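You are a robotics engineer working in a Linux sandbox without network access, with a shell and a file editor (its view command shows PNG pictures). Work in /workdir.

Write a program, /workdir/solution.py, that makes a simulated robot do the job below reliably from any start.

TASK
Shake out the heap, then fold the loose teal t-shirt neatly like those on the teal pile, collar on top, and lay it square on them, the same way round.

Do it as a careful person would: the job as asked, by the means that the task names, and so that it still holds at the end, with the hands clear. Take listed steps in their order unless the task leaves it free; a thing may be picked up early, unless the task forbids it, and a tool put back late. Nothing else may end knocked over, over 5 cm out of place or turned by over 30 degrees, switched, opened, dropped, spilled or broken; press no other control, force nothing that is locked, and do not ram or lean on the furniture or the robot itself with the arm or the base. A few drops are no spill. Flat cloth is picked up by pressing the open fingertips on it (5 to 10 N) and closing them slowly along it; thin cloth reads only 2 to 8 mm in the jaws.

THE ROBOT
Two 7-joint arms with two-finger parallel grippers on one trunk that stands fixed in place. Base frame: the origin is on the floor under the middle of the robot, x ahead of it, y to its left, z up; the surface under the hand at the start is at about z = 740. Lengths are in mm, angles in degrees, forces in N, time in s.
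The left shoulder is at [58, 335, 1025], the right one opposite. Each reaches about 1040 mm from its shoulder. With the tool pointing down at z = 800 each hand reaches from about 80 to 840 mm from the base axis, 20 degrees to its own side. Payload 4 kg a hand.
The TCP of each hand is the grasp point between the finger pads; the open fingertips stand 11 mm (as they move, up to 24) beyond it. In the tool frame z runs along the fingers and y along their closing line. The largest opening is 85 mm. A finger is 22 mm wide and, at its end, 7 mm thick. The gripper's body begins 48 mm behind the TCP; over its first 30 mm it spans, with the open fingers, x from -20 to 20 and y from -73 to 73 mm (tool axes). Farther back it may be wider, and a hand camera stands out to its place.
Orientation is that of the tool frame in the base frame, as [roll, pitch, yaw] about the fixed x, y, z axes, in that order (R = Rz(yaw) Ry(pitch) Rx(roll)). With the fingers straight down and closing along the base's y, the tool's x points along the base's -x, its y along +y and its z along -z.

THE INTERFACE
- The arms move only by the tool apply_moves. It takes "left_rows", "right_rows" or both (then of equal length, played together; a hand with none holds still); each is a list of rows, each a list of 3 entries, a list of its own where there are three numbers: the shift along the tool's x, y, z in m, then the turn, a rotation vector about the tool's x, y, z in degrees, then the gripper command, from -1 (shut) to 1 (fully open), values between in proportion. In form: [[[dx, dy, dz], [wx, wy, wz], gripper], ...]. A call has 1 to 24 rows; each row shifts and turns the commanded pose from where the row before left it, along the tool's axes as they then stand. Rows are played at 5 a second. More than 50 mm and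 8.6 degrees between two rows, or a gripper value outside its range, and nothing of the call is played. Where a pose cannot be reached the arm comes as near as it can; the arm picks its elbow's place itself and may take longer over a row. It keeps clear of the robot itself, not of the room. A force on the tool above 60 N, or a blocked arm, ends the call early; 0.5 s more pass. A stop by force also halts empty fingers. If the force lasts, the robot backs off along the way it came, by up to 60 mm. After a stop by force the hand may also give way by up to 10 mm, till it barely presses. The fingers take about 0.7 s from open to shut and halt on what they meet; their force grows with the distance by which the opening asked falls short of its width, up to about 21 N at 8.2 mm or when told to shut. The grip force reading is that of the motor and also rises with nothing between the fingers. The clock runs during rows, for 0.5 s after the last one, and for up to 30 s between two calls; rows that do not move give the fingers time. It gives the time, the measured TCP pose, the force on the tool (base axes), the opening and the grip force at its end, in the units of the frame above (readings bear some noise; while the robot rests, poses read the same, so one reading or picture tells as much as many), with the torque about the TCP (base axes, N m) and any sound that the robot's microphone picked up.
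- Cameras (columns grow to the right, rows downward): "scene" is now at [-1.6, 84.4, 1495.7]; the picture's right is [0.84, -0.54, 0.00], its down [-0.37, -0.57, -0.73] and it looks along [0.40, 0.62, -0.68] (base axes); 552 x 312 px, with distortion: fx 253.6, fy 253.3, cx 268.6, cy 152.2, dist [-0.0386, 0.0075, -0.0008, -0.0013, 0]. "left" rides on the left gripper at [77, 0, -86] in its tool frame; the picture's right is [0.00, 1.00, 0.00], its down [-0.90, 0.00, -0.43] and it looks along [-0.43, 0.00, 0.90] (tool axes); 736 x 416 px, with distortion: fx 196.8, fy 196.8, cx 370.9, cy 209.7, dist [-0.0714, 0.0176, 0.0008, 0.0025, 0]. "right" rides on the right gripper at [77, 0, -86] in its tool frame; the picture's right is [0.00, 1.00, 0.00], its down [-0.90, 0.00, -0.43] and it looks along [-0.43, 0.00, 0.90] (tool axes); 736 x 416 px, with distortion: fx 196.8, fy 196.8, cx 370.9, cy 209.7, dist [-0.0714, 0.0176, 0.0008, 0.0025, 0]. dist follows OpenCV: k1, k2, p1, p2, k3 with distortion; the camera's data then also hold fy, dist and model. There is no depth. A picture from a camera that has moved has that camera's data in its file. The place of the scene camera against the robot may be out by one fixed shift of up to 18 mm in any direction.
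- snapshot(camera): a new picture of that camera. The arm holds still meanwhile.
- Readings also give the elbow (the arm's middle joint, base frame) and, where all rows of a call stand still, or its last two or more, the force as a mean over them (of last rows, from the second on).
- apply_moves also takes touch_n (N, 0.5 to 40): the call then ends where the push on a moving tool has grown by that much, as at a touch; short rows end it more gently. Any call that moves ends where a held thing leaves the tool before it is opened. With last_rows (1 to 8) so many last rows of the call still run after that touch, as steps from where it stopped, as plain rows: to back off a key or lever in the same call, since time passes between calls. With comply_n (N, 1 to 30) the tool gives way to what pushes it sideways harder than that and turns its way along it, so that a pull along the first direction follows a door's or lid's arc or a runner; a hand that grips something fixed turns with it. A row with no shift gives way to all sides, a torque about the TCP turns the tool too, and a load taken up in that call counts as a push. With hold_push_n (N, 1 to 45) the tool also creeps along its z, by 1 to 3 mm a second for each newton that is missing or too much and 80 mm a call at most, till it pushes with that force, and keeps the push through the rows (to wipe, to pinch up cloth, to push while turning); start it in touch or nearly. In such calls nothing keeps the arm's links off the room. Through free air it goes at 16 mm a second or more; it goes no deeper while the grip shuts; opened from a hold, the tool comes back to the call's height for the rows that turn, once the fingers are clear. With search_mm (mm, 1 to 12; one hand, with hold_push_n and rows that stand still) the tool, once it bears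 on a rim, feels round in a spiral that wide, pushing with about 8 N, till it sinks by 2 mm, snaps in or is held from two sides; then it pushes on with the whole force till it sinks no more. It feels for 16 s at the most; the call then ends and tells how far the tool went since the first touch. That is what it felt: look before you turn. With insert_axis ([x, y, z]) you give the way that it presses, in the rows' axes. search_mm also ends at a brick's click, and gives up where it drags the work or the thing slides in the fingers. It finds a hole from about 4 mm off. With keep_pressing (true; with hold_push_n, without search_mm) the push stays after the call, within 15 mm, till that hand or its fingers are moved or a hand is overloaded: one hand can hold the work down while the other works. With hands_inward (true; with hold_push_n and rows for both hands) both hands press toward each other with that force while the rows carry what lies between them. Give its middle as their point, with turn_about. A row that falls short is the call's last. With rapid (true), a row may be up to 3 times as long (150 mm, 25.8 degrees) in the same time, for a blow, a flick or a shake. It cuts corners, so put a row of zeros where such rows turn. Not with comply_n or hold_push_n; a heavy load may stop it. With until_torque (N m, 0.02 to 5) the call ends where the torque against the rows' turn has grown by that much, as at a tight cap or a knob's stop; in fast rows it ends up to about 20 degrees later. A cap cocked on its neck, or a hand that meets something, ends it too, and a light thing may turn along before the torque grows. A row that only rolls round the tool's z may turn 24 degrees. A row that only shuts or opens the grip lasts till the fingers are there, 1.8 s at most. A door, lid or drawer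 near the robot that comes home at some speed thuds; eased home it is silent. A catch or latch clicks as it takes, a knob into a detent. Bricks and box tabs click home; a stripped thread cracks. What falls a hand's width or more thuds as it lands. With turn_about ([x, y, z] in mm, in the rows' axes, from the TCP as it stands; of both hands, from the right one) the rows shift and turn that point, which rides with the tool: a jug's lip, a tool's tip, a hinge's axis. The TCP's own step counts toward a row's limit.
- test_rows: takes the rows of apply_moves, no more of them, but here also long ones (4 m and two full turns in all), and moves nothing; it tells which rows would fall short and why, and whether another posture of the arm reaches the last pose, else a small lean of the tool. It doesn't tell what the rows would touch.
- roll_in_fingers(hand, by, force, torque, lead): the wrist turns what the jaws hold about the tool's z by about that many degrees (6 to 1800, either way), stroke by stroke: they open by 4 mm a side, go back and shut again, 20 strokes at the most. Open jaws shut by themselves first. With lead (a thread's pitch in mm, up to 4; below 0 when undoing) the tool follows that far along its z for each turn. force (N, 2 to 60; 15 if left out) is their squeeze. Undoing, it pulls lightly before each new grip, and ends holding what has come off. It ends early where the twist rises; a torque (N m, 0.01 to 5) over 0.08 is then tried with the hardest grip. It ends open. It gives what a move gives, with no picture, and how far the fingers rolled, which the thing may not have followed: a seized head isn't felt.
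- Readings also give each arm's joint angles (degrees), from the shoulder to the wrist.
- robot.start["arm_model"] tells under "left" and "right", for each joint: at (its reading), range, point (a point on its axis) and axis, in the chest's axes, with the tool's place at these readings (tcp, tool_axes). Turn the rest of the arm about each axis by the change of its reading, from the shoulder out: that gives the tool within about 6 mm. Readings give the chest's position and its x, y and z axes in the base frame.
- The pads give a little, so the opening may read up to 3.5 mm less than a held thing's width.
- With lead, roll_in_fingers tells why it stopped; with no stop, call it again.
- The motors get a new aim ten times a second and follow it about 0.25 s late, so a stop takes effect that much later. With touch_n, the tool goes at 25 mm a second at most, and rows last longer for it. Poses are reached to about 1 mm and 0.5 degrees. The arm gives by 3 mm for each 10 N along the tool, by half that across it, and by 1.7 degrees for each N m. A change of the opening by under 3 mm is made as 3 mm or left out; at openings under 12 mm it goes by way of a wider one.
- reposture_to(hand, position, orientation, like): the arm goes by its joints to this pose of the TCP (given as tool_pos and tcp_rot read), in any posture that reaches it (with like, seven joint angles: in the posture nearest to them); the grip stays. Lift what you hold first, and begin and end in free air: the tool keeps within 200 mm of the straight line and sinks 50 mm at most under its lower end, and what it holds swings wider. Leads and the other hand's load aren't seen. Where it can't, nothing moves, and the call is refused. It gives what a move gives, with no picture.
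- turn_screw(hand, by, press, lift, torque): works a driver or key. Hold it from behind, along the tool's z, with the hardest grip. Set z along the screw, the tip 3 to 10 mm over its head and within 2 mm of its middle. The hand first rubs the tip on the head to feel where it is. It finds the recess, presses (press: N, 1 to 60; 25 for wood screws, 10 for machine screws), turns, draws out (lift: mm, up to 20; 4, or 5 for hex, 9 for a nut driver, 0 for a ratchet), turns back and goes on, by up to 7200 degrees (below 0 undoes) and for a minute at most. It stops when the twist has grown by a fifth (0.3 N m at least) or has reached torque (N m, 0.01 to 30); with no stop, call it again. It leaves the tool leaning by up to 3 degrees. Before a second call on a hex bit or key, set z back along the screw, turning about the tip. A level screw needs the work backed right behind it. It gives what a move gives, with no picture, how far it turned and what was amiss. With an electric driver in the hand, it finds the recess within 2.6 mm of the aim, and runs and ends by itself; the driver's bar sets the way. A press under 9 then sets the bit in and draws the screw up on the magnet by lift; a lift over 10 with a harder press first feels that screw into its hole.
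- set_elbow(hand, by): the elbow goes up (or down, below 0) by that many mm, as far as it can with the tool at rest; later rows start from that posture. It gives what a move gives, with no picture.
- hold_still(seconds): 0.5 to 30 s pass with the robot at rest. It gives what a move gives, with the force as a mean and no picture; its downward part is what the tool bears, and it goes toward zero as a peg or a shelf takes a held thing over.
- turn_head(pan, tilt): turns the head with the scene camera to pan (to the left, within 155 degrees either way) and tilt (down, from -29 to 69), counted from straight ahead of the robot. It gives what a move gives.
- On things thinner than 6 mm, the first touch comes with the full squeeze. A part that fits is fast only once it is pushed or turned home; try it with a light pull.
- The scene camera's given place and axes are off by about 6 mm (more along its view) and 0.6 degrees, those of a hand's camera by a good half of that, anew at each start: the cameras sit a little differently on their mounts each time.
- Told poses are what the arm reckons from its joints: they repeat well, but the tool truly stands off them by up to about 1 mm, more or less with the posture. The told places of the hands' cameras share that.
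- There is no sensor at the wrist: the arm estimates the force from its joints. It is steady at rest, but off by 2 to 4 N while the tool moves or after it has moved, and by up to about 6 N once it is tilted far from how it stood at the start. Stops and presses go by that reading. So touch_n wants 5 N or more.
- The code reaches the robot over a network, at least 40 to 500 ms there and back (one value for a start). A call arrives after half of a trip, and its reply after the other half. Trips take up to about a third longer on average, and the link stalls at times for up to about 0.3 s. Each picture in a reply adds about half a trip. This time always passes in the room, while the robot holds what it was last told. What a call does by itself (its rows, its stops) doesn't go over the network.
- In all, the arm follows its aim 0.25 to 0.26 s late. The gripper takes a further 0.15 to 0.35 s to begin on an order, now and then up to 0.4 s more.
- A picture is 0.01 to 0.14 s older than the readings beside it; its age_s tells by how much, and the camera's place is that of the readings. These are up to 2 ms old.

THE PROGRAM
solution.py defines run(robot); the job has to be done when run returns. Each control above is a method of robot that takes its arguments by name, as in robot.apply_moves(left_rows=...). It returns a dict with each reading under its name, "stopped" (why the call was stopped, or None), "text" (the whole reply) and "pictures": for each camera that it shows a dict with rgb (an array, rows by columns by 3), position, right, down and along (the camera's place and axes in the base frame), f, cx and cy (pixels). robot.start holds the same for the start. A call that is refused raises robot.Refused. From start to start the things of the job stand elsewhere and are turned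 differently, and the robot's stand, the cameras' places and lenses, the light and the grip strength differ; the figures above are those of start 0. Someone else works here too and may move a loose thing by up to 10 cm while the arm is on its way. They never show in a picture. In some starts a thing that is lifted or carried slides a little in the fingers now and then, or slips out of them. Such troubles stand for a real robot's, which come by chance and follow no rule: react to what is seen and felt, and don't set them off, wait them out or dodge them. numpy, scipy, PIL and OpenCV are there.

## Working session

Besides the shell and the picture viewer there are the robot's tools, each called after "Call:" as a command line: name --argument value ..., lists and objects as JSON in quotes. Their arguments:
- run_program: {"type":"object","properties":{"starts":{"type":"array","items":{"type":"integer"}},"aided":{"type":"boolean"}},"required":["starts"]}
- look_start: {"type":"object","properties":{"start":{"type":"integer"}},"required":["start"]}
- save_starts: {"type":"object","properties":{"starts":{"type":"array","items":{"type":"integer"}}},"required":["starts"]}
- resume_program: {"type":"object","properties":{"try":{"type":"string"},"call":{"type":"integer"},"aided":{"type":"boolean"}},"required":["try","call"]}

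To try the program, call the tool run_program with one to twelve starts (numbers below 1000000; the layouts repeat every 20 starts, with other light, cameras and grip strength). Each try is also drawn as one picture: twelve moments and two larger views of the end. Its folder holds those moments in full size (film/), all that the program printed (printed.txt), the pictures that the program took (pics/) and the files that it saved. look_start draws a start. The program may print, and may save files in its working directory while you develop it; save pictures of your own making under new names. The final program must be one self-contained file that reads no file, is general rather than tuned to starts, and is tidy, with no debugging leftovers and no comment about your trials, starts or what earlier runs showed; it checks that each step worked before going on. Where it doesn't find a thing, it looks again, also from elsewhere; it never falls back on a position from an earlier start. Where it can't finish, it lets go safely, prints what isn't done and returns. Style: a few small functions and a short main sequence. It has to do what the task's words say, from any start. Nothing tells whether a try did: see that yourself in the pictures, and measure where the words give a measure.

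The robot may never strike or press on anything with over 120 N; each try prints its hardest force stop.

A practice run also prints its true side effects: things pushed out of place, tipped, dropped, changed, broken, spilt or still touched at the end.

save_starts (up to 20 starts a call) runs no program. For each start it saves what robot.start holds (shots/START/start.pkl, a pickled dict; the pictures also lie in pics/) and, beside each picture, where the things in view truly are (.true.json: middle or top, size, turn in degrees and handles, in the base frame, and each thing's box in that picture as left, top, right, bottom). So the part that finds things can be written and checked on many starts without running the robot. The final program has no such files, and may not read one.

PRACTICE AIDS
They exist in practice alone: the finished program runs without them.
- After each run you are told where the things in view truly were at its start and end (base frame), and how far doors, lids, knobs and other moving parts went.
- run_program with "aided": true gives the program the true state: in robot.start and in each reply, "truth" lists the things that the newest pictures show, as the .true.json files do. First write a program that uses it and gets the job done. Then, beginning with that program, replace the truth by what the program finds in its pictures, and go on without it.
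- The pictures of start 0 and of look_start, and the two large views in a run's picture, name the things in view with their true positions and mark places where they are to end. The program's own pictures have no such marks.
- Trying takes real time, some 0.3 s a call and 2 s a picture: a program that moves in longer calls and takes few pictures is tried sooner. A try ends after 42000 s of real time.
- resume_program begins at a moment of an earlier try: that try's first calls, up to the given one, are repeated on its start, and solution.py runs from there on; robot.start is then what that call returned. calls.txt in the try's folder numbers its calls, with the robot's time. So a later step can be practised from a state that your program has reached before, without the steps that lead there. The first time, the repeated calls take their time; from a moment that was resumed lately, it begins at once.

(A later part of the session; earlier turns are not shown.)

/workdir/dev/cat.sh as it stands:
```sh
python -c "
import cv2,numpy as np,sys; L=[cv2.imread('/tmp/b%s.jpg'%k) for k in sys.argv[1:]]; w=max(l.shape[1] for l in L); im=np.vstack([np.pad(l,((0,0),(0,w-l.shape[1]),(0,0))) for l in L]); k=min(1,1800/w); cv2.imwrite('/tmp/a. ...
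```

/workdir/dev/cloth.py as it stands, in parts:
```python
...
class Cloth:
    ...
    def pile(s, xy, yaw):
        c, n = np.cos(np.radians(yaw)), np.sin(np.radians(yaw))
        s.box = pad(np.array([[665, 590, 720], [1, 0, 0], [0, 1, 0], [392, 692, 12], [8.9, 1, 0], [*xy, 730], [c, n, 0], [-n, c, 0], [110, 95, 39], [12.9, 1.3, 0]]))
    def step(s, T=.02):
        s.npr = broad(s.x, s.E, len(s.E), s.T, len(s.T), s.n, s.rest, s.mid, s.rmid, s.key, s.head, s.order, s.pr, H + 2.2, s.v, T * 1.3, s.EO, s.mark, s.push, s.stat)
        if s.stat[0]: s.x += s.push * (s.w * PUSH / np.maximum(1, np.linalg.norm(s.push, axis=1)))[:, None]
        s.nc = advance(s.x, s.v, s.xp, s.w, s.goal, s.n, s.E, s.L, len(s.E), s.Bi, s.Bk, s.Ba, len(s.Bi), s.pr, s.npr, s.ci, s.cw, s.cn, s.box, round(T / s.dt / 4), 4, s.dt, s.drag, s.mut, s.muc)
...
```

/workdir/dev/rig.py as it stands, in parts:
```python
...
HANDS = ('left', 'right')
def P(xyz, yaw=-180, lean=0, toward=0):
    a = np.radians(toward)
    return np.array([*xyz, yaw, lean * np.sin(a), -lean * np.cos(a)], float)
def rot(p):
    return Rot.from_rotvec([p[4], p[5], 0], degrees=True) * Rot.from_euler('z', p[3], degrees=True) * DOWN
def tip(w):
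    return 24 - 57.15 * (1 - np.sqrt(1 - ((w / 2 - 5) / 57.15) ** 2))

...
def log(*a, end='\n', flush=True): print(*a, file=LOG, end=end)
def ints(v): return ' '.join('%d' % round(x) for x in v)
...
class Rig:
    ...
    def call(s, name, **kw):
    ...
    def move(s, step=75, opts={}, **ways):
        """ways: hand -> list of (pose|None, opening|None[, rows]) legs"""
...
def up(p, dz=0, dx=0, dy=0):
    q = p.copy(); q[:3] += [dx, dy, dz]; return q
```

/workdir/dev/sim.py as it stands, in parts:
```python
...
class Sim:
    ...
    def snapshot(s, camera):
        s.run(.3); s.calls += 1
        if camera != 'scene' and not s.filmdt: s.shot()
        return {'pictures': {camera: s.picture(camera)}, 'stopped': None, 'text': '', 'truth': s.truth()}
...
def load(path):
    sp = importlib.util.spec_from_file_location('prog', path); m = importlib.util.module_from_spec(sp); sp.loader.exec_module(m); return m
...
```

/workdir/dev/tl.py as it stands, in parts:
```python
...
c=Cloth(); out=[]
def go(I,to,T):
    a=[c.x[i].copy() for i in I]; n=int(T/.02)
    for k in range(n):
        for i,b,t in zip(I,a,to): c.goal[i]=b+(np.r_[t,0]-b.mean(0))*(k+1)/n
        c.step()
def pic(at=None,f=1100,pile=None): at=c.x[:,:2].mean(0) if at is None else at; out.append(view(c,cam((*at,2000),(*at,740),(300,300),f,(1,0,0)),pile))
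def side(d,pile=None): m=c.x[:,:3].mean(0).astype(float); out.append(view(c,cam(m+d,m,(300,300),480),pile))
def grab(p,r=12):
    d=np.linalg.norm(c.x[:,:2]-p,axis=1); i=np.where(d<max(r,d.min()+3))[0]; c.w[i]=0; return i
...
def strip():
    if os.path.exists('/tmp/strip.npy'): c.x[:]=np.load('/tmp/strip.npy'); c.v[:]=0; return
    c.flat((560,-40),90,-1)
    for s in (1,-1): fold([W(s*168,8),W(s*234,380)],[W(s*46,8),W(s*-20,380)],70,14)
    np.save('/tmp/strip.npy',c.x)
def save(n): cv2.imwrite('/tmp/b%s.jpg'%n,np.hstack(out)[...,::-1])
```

View /tmp/a.jpg

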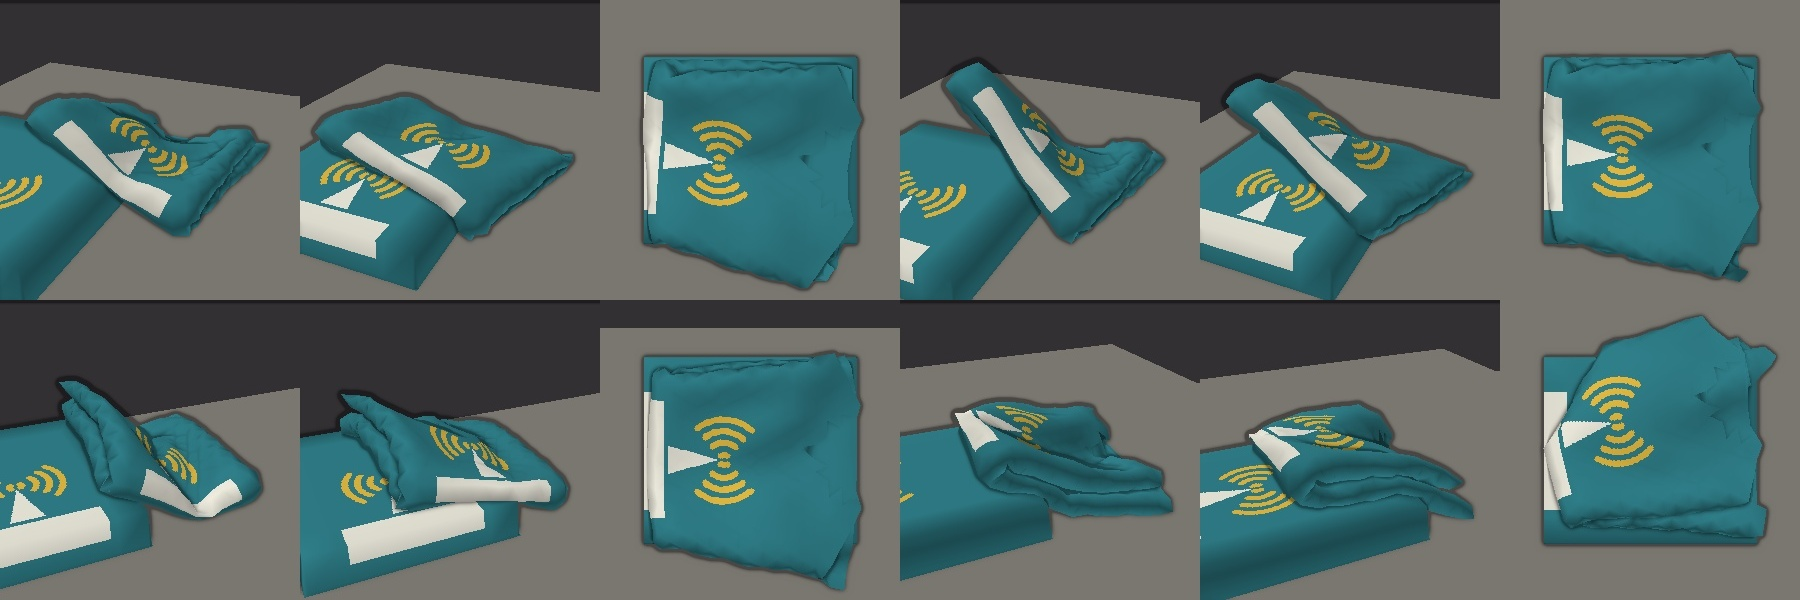

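```bash
cd /workdir; cat > dev/exp4.py <<'E'
def run(robot):
    start = int(re.search(r'start(\d+)', os.getcwd()).group(1)); g = Rig(robot)
    def piles():
        r = robot.snapshot(camera='left')
        T = sorted([t for t in r['truth'] if t['name'].startswith('folded')], key=lambda t: t['centre'][2]); log('   piles', [(ints(t['centre']), t['yaw'], t['tilt'], ints(t['size'])) for t in T]); return T
    T = piles(); c = np.array(T[0]['centre'][:2]); yaw = T[0]['yaw'] + 90; a = np.array([np.cos(np.radians(yaw)), np.sin(np.radians(yaw))]); l = np.array([-a[1], a[0]])
    def at(u, v, z, w, turn=0):
        xy = c + l * u + a * v; r = xy - [58, 335]; lean = np.clip((np.linalg.norm(r) - 660) / 4.5, 0, 40)
        p = P([*xy, z], -180 + yaw + turn, lean, np.degrees(np.arctan2(r[1], r[0]))); p[:3] -= rot(p).apply([0, 0, tip(w)]); return p
    kind = start % 4; log('kind', kind)
    if kind in (0, 1):
        z = 750 if kind == 0 else 754
        g.move(left=[(at(150, 0, 900, 85, 90), 85), (at(150, 0, z, 85, 90), 85)])
        g.move(12, left=[(at(60, 0, z, 85, 90), 85), (None, None, 2)]); piles()
        g.move(25, left=[(at(0, 0, z, 85, 90), 85), (None, None, 2)]); piles()
        g.move(49, left=[(at(20, 0, z, 85, 90), 85), (at(20, 0, 950, 85, 90), 85)]); piles()
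    else:
        w = 85 if kind == 2 else 45
        g.move(left=[(at(0, 0, 900, w), w), (at(0, 0, 795, w), w)])
        for z in (783, 779, 775, 772): g.move(10, left=[(at(0, 0, z, w), w), (None, None, 2)])
        if kind == 2:
            g.move(12, {'hold_push_n': 8}, left=[(None, None, 2)]); p = g.aim['left'].copy(); p[:2] -= 60 * l
            g.move(12, {'hold_push_n': 8}, left=[(p, None)]); piles()
        else: g.move(12, {'hold_push_n': 6}, left=[(None, None, 1), (None, 0, 4)])
        g.move(left=[(up(g.aim['left'], 30), None)]); g.move(left=[(up(g.aim['left'], 0), 85), (up(g.aim['left'], 150), 85)]); piles()
E
cat dev/rig.py dev/exp4.py > solution.py
```

```text
(no output)
```

Call:
run_program --starts '[0,1,2,3]' --aided true

```text
start 0: the program ran to its end; ended at 10 s after 8 calls; force stops 0; side effects: club pile was pushed out of place; picture: runs/008_start0/film.png
truly, at the start (base frame, mm): teal t-shirt middle [551.0, 436.0, 770.0], its own corners (two of the hem, then the upper outer ends) [[631.0, 429.0, 742.0], [557.0, 466.0, 745.0], [549.0, 522.0, 741.0], [621.0, 358.0, 741.0]], the middle of its top edge [451.0, 444.0, 749.0], 17% lying open; folded teal t-shirt middle [480.0, 846.0, 771.0], turned -68.0 degrees; folded teal t-shirt middle [488.0, 856.0, 750.0], turned -71.0 degrees
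truly, at the end (base frame, mm): teal t-shirt middle [551.0, 436.0, 770.0], its own corners (two of the hem, then the upper outer ends) [[631.0, 429.0, 742.0], [557.0, 466.0, 745.0], [549.0, 522.0, 741.0], [621.0, 358.0, 741.0]], the middle of its top edge [451.0, 444.0, 749.0], 17% lying open; folded teal t-shirt middle [532.0, 742.0, 771.0], turned -61.0 degrees; folded teal t-shirt middle [533.0, 768.0, 750.0], turned -60.0 degrees

start 1: the program ran to its end; ended at 11 s after 8 calls; force stops 0; side effects: club pile was pushed out of place; picture: runs/008_start1/film.png
truly, at the start (base frame, mm): teal t-shirt middle [540.0, 439.0, 770.0], its own corners (two of the hem, then the upper outer ends) [[500.0, 509.0, 742.0], [512.0, 427.0, 745.0], [471.0, 388.0, 741.0], [564.0, 541.0, 741.0]], the middle of its top edge [592.0, 353.0, 749.0], 17% lying open; folded teal t-shirt middle [453.0, 820.0, 771.0], turned -106.0 degrees; folded teal t-shirt middle [462.0, 819.0, 750.0], turned -108.0 degrees
truly, at the end (base frame, mm): teal t-shirt middle [540.0, 439.0, 770.0], its own corners (two of the hem, then the upper outer ends) [[500.0, 509.0, 742.0], [512.0, 427.0, 745.0], [471.0, 388.0, 741.0], [564.0, 541.0, 741.0]], the middle of its top edge [592.0, 353.0, 749.0], 17% lying open; folded teal t-shirt middle [412.0, 715.0, 771.0], turned -110.0 degrees; folded teal t-shirt middle [423.0, 717.0, 750.0], turned -112.0 degrees

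start 2: the program crashed; ended at 0 s after 1 calls; force stops 0; side effects: none; picture: runs/008_start2/film.png
truly, at the start (base frame, mm): teal t-shirt middle [542.0, 441.0, 770.0], its own corners (two of the hem, then the upper outer ends) [[532.0, 521.0, 742.0], [512.0, 440.0, 745.0], [458.0, 421.0, 741.0], [604.0, 526.0, 741.0]], the middle of its top edge [556.0, 341.0, 749.0], 17% lying open
truly, at the end (base frame, mm): teal t-shirt middle [542.0, 441.0, 770.0], its own corners (two of the hem, then the upper outer ends) [[532.0, 521.0, 742.0], [512.0, 440.0, 745.0], [458.0, 421.0, 741.0], [604.0, 526.0, 741.0]], the middle of its top edge [556.0, 341.0, 749.0], 17% lying open
Traceback (most recent call last):
  File "solution.py", line 88, in run
    T = piles(); c = np.array(T[0]['centre'][:2]); yaw = T[0]['yaw'] + 90; a = np.array([np.cos(np.radians(yaw)), np.sin(np.radians(yaw))]); l = np.array([-a[1], a[0]])
                              ~^^^
IndexError: list index out of range

start 3: the program ran to its end; ended at 15 s after 10 calls; force stops 0; side effects: none; picture: runs/008_start3/film.png
truly, at the start (base frame, mm): teal t-shirt middle [545.0, 428.0, 770.0], its own corners (two of the hem, then the upper outer ends) [[524.0, 351.0, 742.0], [574.0, 417.0, 745.0], [630.0, 415.0, 741.0], [456.0, 374.0, 741.0]], the middle of its top edge [571.0, 526.0, 749.0], 18% lying open; folded teal t-shirt middle [464.0, 852.0, 771.0], turned -73.0 degrees; folded teal t-shirt middle [474.0, 865.0, 750.0], turned -76.0 degrees
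truly, at the end (base frame, mm): teal t-shirt middle [545.0, 428.0, 770.0], its own corners (two of the hem, then the upper outer ends) [[524.0, 351.0, 742.0], [574.0, 417.0, 745.0], [630.0, 415.0, 741.0], [456.0, 374.0, 741.0]], the middle of its top edge [571.0, 526.0, 749.0], 18% lying open; folded teal t-shirt middle [463.0, 866.0, 771.0], turned -74.0 degrees; folded teal t-shirt middle [474.0, 867.0, 750.0], turned -76.0 degrees
```

```bash
cd /workdir; for s in 0 1 3; do cut -c1-170 runs/008_start$s/log.txt; echo; done; python - <<'E'
import json,glob
for n in range(20):
    th=sum([json.load(open(f))['things'] for f in glob.glob(f'/workdir/shots/{n}/pics/*.true.json')],[])
    T={tuple(t['centre']):t['yaw'] for t in th if t['name'].startswith('folded')}
    print(n,[(int(c[0]),int(c[1]),int(y+90)) for c,y in sorted(T.items(),key=lambda k:-k[0][2])],end='; ')
E
```

```text
   piles [('488 856 750', -71.0, 0, '215 244 21'), ('480 846 771', -68.0, 0, '215 244 21')]
kind 0
apply 9 real 6 dt 3.0 t 3.0 | L 437 997 766 err 7 F -1 1 6 w 86.0 q -66 64 -13 58 19 36 -60 
apply 10 real 8 dt 2.7 t 5.7 | L 466 917 764 err 7 F -3 8 8 w 86.0 q -61 64 -14 56 15 50 -62 
   piles [('507 817 750', -67.0, 0, '215 244 21'), ('501 800 771', -66.0, 0, '215 244 21')]
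apply 5 real 7 dt 2.0 t 7.7 | L 487 860 766 err 8 F -4 12 15 w 86.8 q -56 64 -13 52 13 60 -65 
   piles [('533 768 750', -60.0, 0, '215 244 21'), ('532 742 771', -61.0, 0, '215 244 21')]
apply 6 real 5 dt 2.2 t 9.9 | L 488 866 944 err 19 F 1 1 0 w 85.2 q -55 58 -14 33 12 86 -60 
   piles [('533 768 750', -60.0, 0, '215 244 21'), ('532 742 771', -61.0, 0, '215 244 21')]

   piles [('462 819 750', -108.0, 0, '215 244 21'), ('453 820 771', -106.0, 0, '215 244 21')]
kind 1
apply 13 real 7 dt 3.5 t 3.5 | L 508 960 766 err 4 F 0 0 0 w 85.1 q -57 64 -5 59 8 33 -22 
apply 10 real 8 dt 2.7 t 6.2 | L 479 876 767 err 3 F 0 6 4 w 85.1 q -55 63 -5 54 5 57 -23 
   piles [('443 770 750', -111.0, 0, '215 244 21'), ('432 768 771', -109.0, 0, '215 244 21')]
apply 5 real 6 dt 2.0 t 8.2 | L 462 822 767 err 4 F 3 6 7 w 86.1 q -53 60 -5 61 5 59 -24 
   piles [('423 717 750', -112.0, 0, '215 244 21'), ('412 715 771', -110.0, 0, '215 244 21')]
apply 5 real 5 dt 2.1 t 10.3 | L 470 834 952 err 9 F 0 0 0 w 85.1 q -52 54 -6 38 5 89 -23 
   piles [('423 717 750', -112.0, 0, '215 244 21'), ('412 715 771', -110.0, 0, '215 244 21')]

   piles [('474 865 750', -76.0, 0, '215 244 21'), ('464 852 771', -73.0, 0, '215 244 21')]
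kind 3
apply 18 real 8 dt 4.4 t 4.4 | L 474 865 818 err 2 F -1 0 0 w 45.3 q -53 60 -2 51 2 66 38 
apply 4 real 4 dt 1.4 t 5.8 | L 473 864 803 err 2 F -2 2 1 w 45.3 q -53 61 -2 51 2 66 37 
apply 3 real 6 dt 1.2 t 7.0 | L 473 864 801 err 1 F -2 2 2 w 45.3 q -54 61 -2 51 2 65 38 
apply 3 real 5 dt 1.2 t 8.2 | L 473 864 800 err 3 F -2 1 7 w 45.6 q -53 61 -2 51 2 64 37 
apply 3 real 4 dt 1.2 t 9.4 | L 474 864 798 err 5 F -3 -2 14 w 46.5 q -53 61 -2 51 2 65 38 
apply 5 real 12 dt 2.6 t 12.0 | L 476 860 801 err 5 F 2 -4 6 w 0.0 q -53 61 -2 52 2 64 37 
apply 1 real 4 dt 0.9 t 12.9 | L 473 863 826 err 6 F 0 0 1 w 0.0 q -53 59 -2 50 2 67 37 
apply 3 real 4 dt 2.1 t 15.0 | L 474 863 977 err 1 F 0 0 -1 w 85.2 q -53 55 -2 32 2 90 38 
   piles [('474 867 750', -76.0, 0, '215 244 21'), ('463 866 771', -74.0, 0, '215 244 21')]

0 [(480, 846, 22), (488, 856, 19)]; 1 [(453, 820, -16), (462, 819, -18)]; 2 []; 3 [(464, 852, 17), (474, 865, 14)]; 4 [(475, 861, -11)]; 5 [(467, 722, 21), (476, 734, 18)]; 6 [(479, 759, 21), (487, 770, 19)]; 7 [(507, 743, 29), (513, 752, 26)]; 8 [(503, 830, -26), (513, 834, -28)]; 9 []; 10 [(444, 856, -9), (454, 852, -12)]; 11 []; 12 [(421, 824, -1), (430, 826, -4)]; 13 []; 14 [(507, 717, 32), (513, 726, 30)]; 15 [(463, 717, 0), (472, 721, -2)]; 16 []; 17 [(452, 721, -3), (461, 722, -5)]; 18 [(513, 870, 27), (520, 879, 24)]; 19 [(444, 737, -3), (453, 738, -5)]; 
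```

View /workdir/runs/008_start1/film.png

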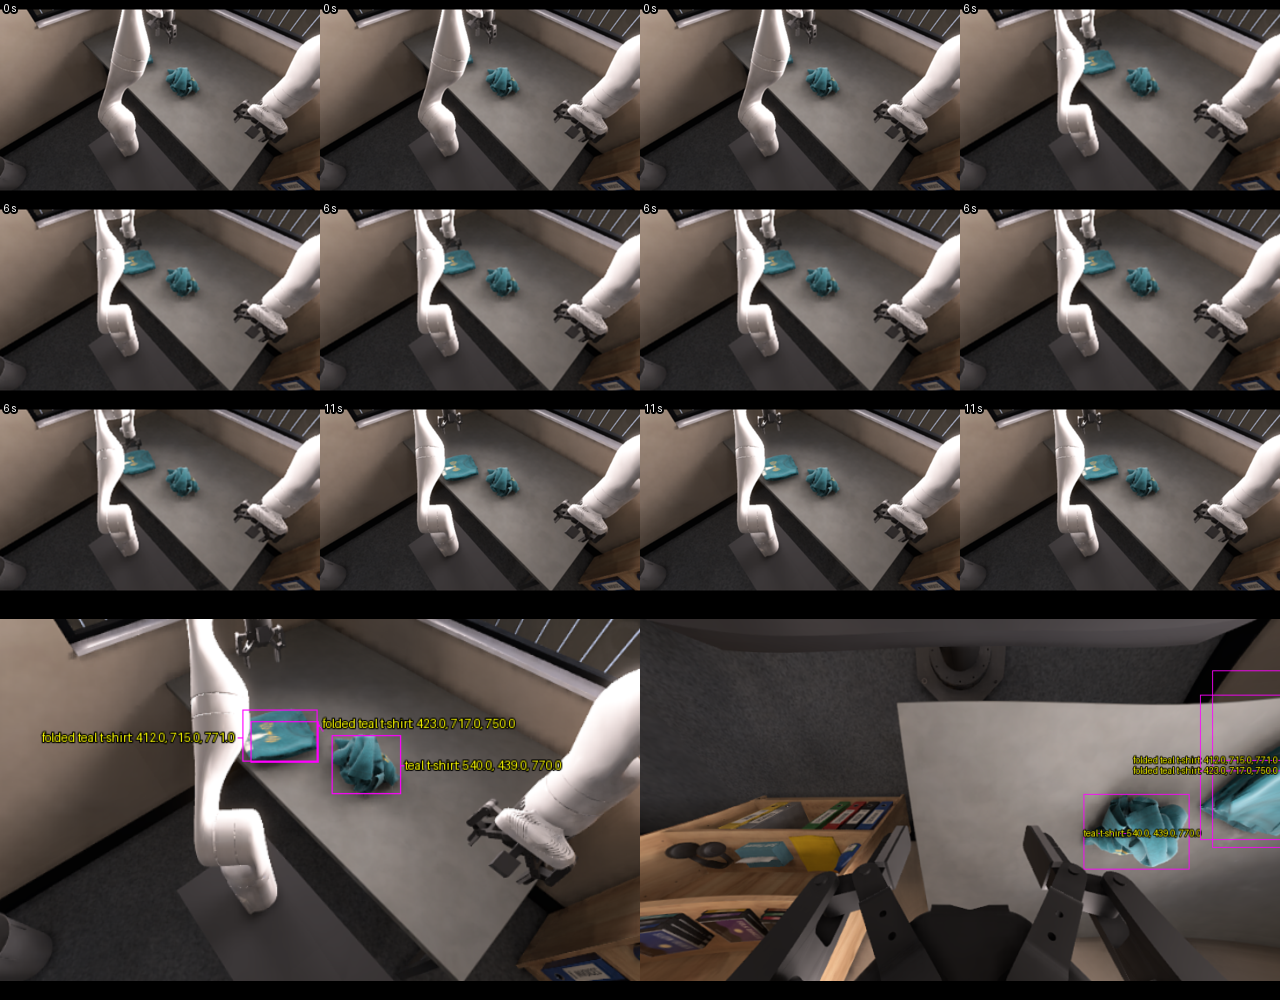

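```bash
cd /workdir
cat > dev/exp5.py <<'E'
def run(robot):
    start = int(re.search(r'start(\d+)', os.getcwd()).group(1)); g = Rig(robot)
    def raw(n, dz, w, **k):
        g.call('apply_moves', **{h + '_rows': [[[0, 0, dz / 1000], [0, 0, 0], (w[i] if isinstance(w, list) else w) / 42.5 - 1] for i in range(n)] for h in HANDS}, **k)
        log('      z', [g.last[h + '_tool_pos'][2] for h in HANDS], [g.last[h + '_wrist_force'][2] for h in HANDS])
    x = [340, 720][start % 2]
    g.move(left=[(P([x, 220, 1000], -180), 45), (P([x, 220, 770], -180), 45), (None, None, 2)], right=[(P([x, -50, 1000], -180), 45), (P([x, -50, 770], -180), 45), (None, None, 2)])
    raw(2, 0, 45)
    if start < 2:
        for i in range(5): raw(1, 2.5, 45)
        raw(2, 0, 45); raw(2, 0, 45)
        raw(5, -.5, [36, 27, 18, 9, 0]); raw(2, 0, 0); raw(2, -20, 0); raw(2, 0, 0)
    else:
        raw(1, 5, 45); raw(2, 0, 45, hold_push_n=7); raw(5, .2, [36, 27, 18, 9, 0], hold_push_n=7); raw(2, 0, 0); raw(2, -20, 0); raw(2, 0, 45)
        raw(3, 20, 45, touch_n=5); raw(2, 0, 45); raw(2, -20, 45)
E
cat dev/rig.py dev/exp5.py > solution.py
```

```text
(no output)
```

Call:
run_program --starts '[0,1,2,3]'

```text
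start 0: the program ran to its end; ended at 20 s after 13 calls; force stops 0; side effects: none; picture: runs/009_start0/film.png
truly, at the start (base frame, mm): teal t-shirt middle [551.0, 436.0, 770.0], its own corners (two of the hem, then the upper outer ends) [[631.0, 429.0, 742.0], [557.0, 466.0, 745.0], [549.0, 522.0, 741.0], [621.0, 358.0, 741.0]], the middle of its top edge [451.0, 444.0, 749.0], 17% lying open; folded teal t-shirt middle [480.0, 846.0, 771.0], turned -68.0 degrees; folded teal t-shirt middle [488.0, 856.0, 750.0], turned -71.0 degrees
truly, at the end (base frame, mm): teal t-shirt middle [551.0, 436.0, 770.0], its own corners (two of the hem, then the upper outer ends) [[631.0, 429.0, 742.0], [557.0, 466.0, 745.0], [549.0, 522.0, 741.0], [621.0, 358.0, 741.0]], the middle of its top edge [451.0, 444.0, 749.0], 17% lying open

start 1: the program ran to its end; ended at 21 s after 13 calls; force stops 0; side effects: none; picture: runs/009_start1/film.png
truly, at the start (base frame, mm): teal t-shirt middle [540.0, 439.0, 770.0], its own corners (two of the hem, then the upper outer ends) [[500.0, 509.0, 742.0], [512.0, 427.0, 745.0], [471.0, 388.0, 741.0], [564.0, 541.0, 741.0]], the middle of its top edge [592.0, 353.0, 749.0], 17% lying open; folded teal t-shirt middle [453.0, 820.0, 771.0], turned -106.0 degrees; folded teal t-shirt middle [462.0, 819.0, 750.0], turned -108.0 degrees
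truly, at the end (base frame, mm): teal t-shirt middle [540.0, 439.0, 770.0], its own corners (two of the hem, then the upper outer ends) [[500.0, 509.0, 742.0], [512.0, 427.0, 745.0], [471.0, 388.0, 741.0], [564.0, 541.0, 741.0]], the middle of its top edge [592.0, 353.0, 749.0], 17% lying open

start 2: the program ran to its end; ended at 38 s after 11 calls; force stops 0; side effects: none; picture: runs/009_start2/film.png
truly, at the start (base frame, mm): teal t-shirt middle [542.0, 441.0, 770.0], its own corners (two of the hem, then the upper outer ends) [[532.0, 521.0, 742.0], [512.0, 440.0, 745.0], [458.0, 421.0, 741.0], [604.0, 526.0, 741.0]], the middle of its top edge [556.0, 341.0, 749.0], 17% lying open
truly, at the end (base frame, mm): teal t-shirt middle [542.0, 441.0, 770.0], its own corners (two of the hem, then the upper outer ends) [[532.0, 521.0, 742.0], [512.0, 440.0, 745.0], [458.0, 421.0, 741.0], [604.0, 526.0, 741.0]], the middle of its top edge [556.0, 341.0, 749.0], 17% lying open

start 3: the program ran to its end; ended at 19 s after 11 calls; force stops 0; side effects: none; picture: runs/009_start3/film.png
truly, at the start (base frame, mm): teal t-shirt middle [545.0, 428.0, 770.0], its own corners (two of the hem, then the upper outer ends) [[524.0, 351.0, 742.0], [574.0, 417.0, 745.0], [630.0, 415.0, 741.0], [456.0, 374.0, 741.0]], the middle of its top edge [571.0, 526.0, 749.0], 18% lying open; folded teal t-shirt middle [464.0, 852.0, 771.0], turned -73.0 degrees; folded teal t-shirt middle [474.0, 865.0, 750.0], turned -76.0 degrees
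truly, at the end (base frame, mm): teal t-shirt middle [545.0, 428.0, 770.0], its own corners (two of the hem, then the upper outer ends) [[524.0, 351.0, 742.0], [574.0, 417.0, 745.0], [630.0, 415.0, 741.0], [456.0, 374.0, 741.0]], the middle of its top edge [571.0, 526.0, 749.0], 18% lying open
```

```bash
cd /workdir; for s in 0 1 2 3; do python - <<E
import re
for l in open('runs/009_start$s/log.txt'):
    if l.startswith('apply'): print(l.split()[1],'dt',l.split()[5],'w',re.findall(r' w (\S+)',l),l.split('q')[-1].split(' ',8)[-1].strip()[:40],end=' ')
    else: print(l.strip()[:150])
print()
E
done
```

```text
23 dt 5.3 w ['44.8', '45.2']  2 dt 1.2 w ['44.8', '45.2']  z [770.5, 770.8] [-0.4, -1.1]
1 dt 0.9 w ['44.8', '45.2']  z [767.2, 768.7] [-0.1, 0.0]
1 dt 0.9 w ['44.8', '45.2']  z [765.1, 766.0] [0.5, 0.4]
1 dt 0.9 w ['44.8', '45.2']  z [762.7, 763.4] [1.1, -0.6]
1 dt 0.9 w ['44.8', '45.2']  z [761.9, 761.8] [4.0, 1.8]
1 dt 0.9 w ['45.6', '45.2']  z [761.8, 761.8] [11.4, 6.0]
2 dt 1.1 w ['45.6', '45.2']  z [761.8, 761.7] [11.4, 6.0]
2 dt 1.0 w ['45.6', '45.2']  z [761.8, 761.7] [11.7, 6.1]
5 dt 2.5 w ['36.0', '35.2'] stopped in row 1 (left hand): the held t note stopped in row 1 (left hand): the held thing left the tool; the commanded pose is now the measured one
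z [763.1, 763.3] [0.3, 0.0]
2 dt 1.6 w ['0.0', '0.0']  z [763.8, 764.1] [2.5, 1.8]
2 dt 1.2 w ['0.0', '0.0']  z [803.4, 803.0] [1.2, -0.5]
2 dt 1.0 w ['0.0', '0.0']  z [803.4, 802.5] [0.7, -0.3]

23 dt 6.6 w ['47.4', '48.6']  note right hand out of reach, approached as far as the arm can: row 16 (row 16: joint 4 at its end (1 is at the shoulder); short by 22.0 mm and 11.0 d
2 dt 1.6 w ['44.5', '44.8']  z [1000.2, 999.1] [-1.4, 1.3]
1 dt 1.1 w ['44.5', '44.8']  z [998.1, 996.6] [-1.9, 1.2]
1 dt 0.8 w ['44.5', '44.8']  z [994.6, 994.5] [-1.4, 1.1]
1 dt 0.9 w ['44.5', '44.8']  z [993.0, 991.2] [-1.2, 0.0]
1 dt 0.9 w ['44.5', '44.8']  z [990.7, 989.5] [-0.3, 0.8]
1 dt 0.9 w ['44.5', '44.8']  z [987.9, 986.9] [-0.9, 1.2]
2 dt 1.1 w ['44.5', '44.8']  z [988.3, 986.9] [-0.8, 0.9]
2 dt 1.1 w ['44.5', '44.8']  z [988.2, 986.8] [-0.9, 1.1]
5 dt 2.1 w ['0.0', '0.0']  z [990.2, 989.0] [-1.0, 0.4]
2 dt 1.1 w ['0.0', '0.0']  z [990.0, 988.8] [-0.9, 0.3]
2 dt 1.7 w ['0.0', '0.0']  note right hand out of reach, approached as far as the arm can: row 2 (row 2: joint 4 at its end (1 is at the shoulder); short by 21.0 mm and 0.0 degr
z [1030.2, 1008.6] [-0.1, -1.0]
2 dt 1.1 w ['0.0', '0.0']  z [1030.4, 1008.6] [-0.1, -0.9]

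23 dt 5.3 w ['45.6', '45.2']  2 dt 1.1 w ['45.6', '45.2']  z [769.6, 770.8] [1.8, 0.5]
1 dt 0.9 w ['45.6', '45.2']  z [765.0, 765.3] [1.9, 0.9]
2 dt 1.1 w ['45.6', '45.2']  z [762.6, 761.9] [1.0, 1.8]
5 dt 21.3 w ['2.8', '0.0']  z [764.0, 763.7] [6.9, 6.5]
2 dt 1.1 w ['2.8', '0.0']  z [764.0, 763.7] [6.9, 6.5]
2 dt 1.0 w ['0.0', '0.0'] stopped in row 2 (right hand): the held  note stopped in row 2 (right hand): the held thing left the tool; the commanded pose is now the measured one
z [797.7, 797.8] [0.0, 0.4]
2 dt 1.7 w ['44.8', '44.8']  z [797.7, 797.8] [0.2, 0.3]
3 dt 2.5 w ['44.8', '45.2'] stopped in row 3 (left hand): the force  note stopped in row 3 (left hand): the force on the tool changed by as much as was asked; the commanded pose now lies on the row's line, as far along 
z [761.7, 761.7] [2.8, 0.9]
2 dt 1.2 w ['44.8', '45.2']  z [761.7, 761.7] [1.4, -0.2]
2 dt 1.1 w ['44.8', '45.2']  z [801.8, 802.2] [0.2, -0.9]

23 dt 4.0 w ['50.4', '50.4']  note right hand out of reach, approached as far as the arm can: row 15 (row 15: joint 4 at its end (1 is at the shoulder); short by 13.0 mm and 6.0 de
2 dt 1.3 w ['45.3', '45.3']  z [1006.2, 1015.3] [0.0, -1.4]
1 dt 0.8 w ['45.3', '45.3']  z [1000.9, 1010.9] [0.5, -1.7]
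2 dt 1.0 w ['45.3', '45.3']  z [995.1, 1002.8] [0.3, -1.1]
5 dt 2.8 w ['0.0', '0.0']  z [982.6, 988.5] [-0.2, 0.2]
2 dt 1.0 w ['0.0', '0.0']  z [982.8, 988.9] [-0.1, 0.1]
2 dt 1.1 w ['0.0', '0.0']  note right hand out of reach, approached as far as the arm can: row 2 (row 2: joint 4 at its end (1 is at the shoulder); short by 10.0 mm and 0.0 degr
z [1021.6, 1018.3] [-0.3, -0.6]
2 dt 1.8 w ['45.3', '44.7']  z [1022.4, 1018.6] [-0.3, -0.6]
3 dt 3.0 w ['44.7', '44.7']  z [961.9, 959.2] [0.5, 0.5]
2 dt 1.0 w ['45.3', '44.7']  z [962.4, 959.1] [0.4, 0.3]
2 dt 1.1 w ['45.3', '44.7']  z [1002.1, 998.9] [-0.7, -1.7]
```

```bash
cd /workdir
cd dev; cat > t6.py <<'E'
from tl import *
m=sys.argv[1]; x0=np.load('/tmp/packetB2.npy')
cases={'0':[(222,1,False),(222,1,True)],'1':[(425,-1,False),(425,-1,True)]}[m]
for y,sg,low in cases:
    c.x[:]=x0; c.v[:]=0; I=[grab((x,y),19) for x in (475,645)]; a=[c.x[i].copy() for i in I]; M=[b.mean(0)[:3] for b in a]; c.pile((480,1850),0)
    def way(A,B,T):
        n=int(T/.02)
        for k in range(1,n+1):
            r,dy,z=np.array(A)+(np.array(B)-A)*k/n; R=Rot.from_rotvec([np.radians(-r*sg),0,0])
            for i,b,q in zip(I,a,M): c.goal[i,:3]=R.apply(b[:,:3]-q)+q+[0,dy*sg,z]
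            c.step()
    if low: W_=[(0,0,0),(45,60,150),(90,220,215),(135,380,150),(160,470,15)]
    else: W_=[(0,0,0),(45,60,150),(90,220,280),(90,220,300),(135,380,150),(160,500,15)]
    for k,(A,B) in enumerate(zip(W_,W_[1:])):
        way(A,B,1.1)
        if k==len(W_)-4: side([450,-250*sg,0])
    c.w[:]=1; go([],[],.7); pic()
save(m)
E
(python t6.py 0 &  python t6.py 1; wait); sh cat.sh 0 1
```

```text
(no output)
```

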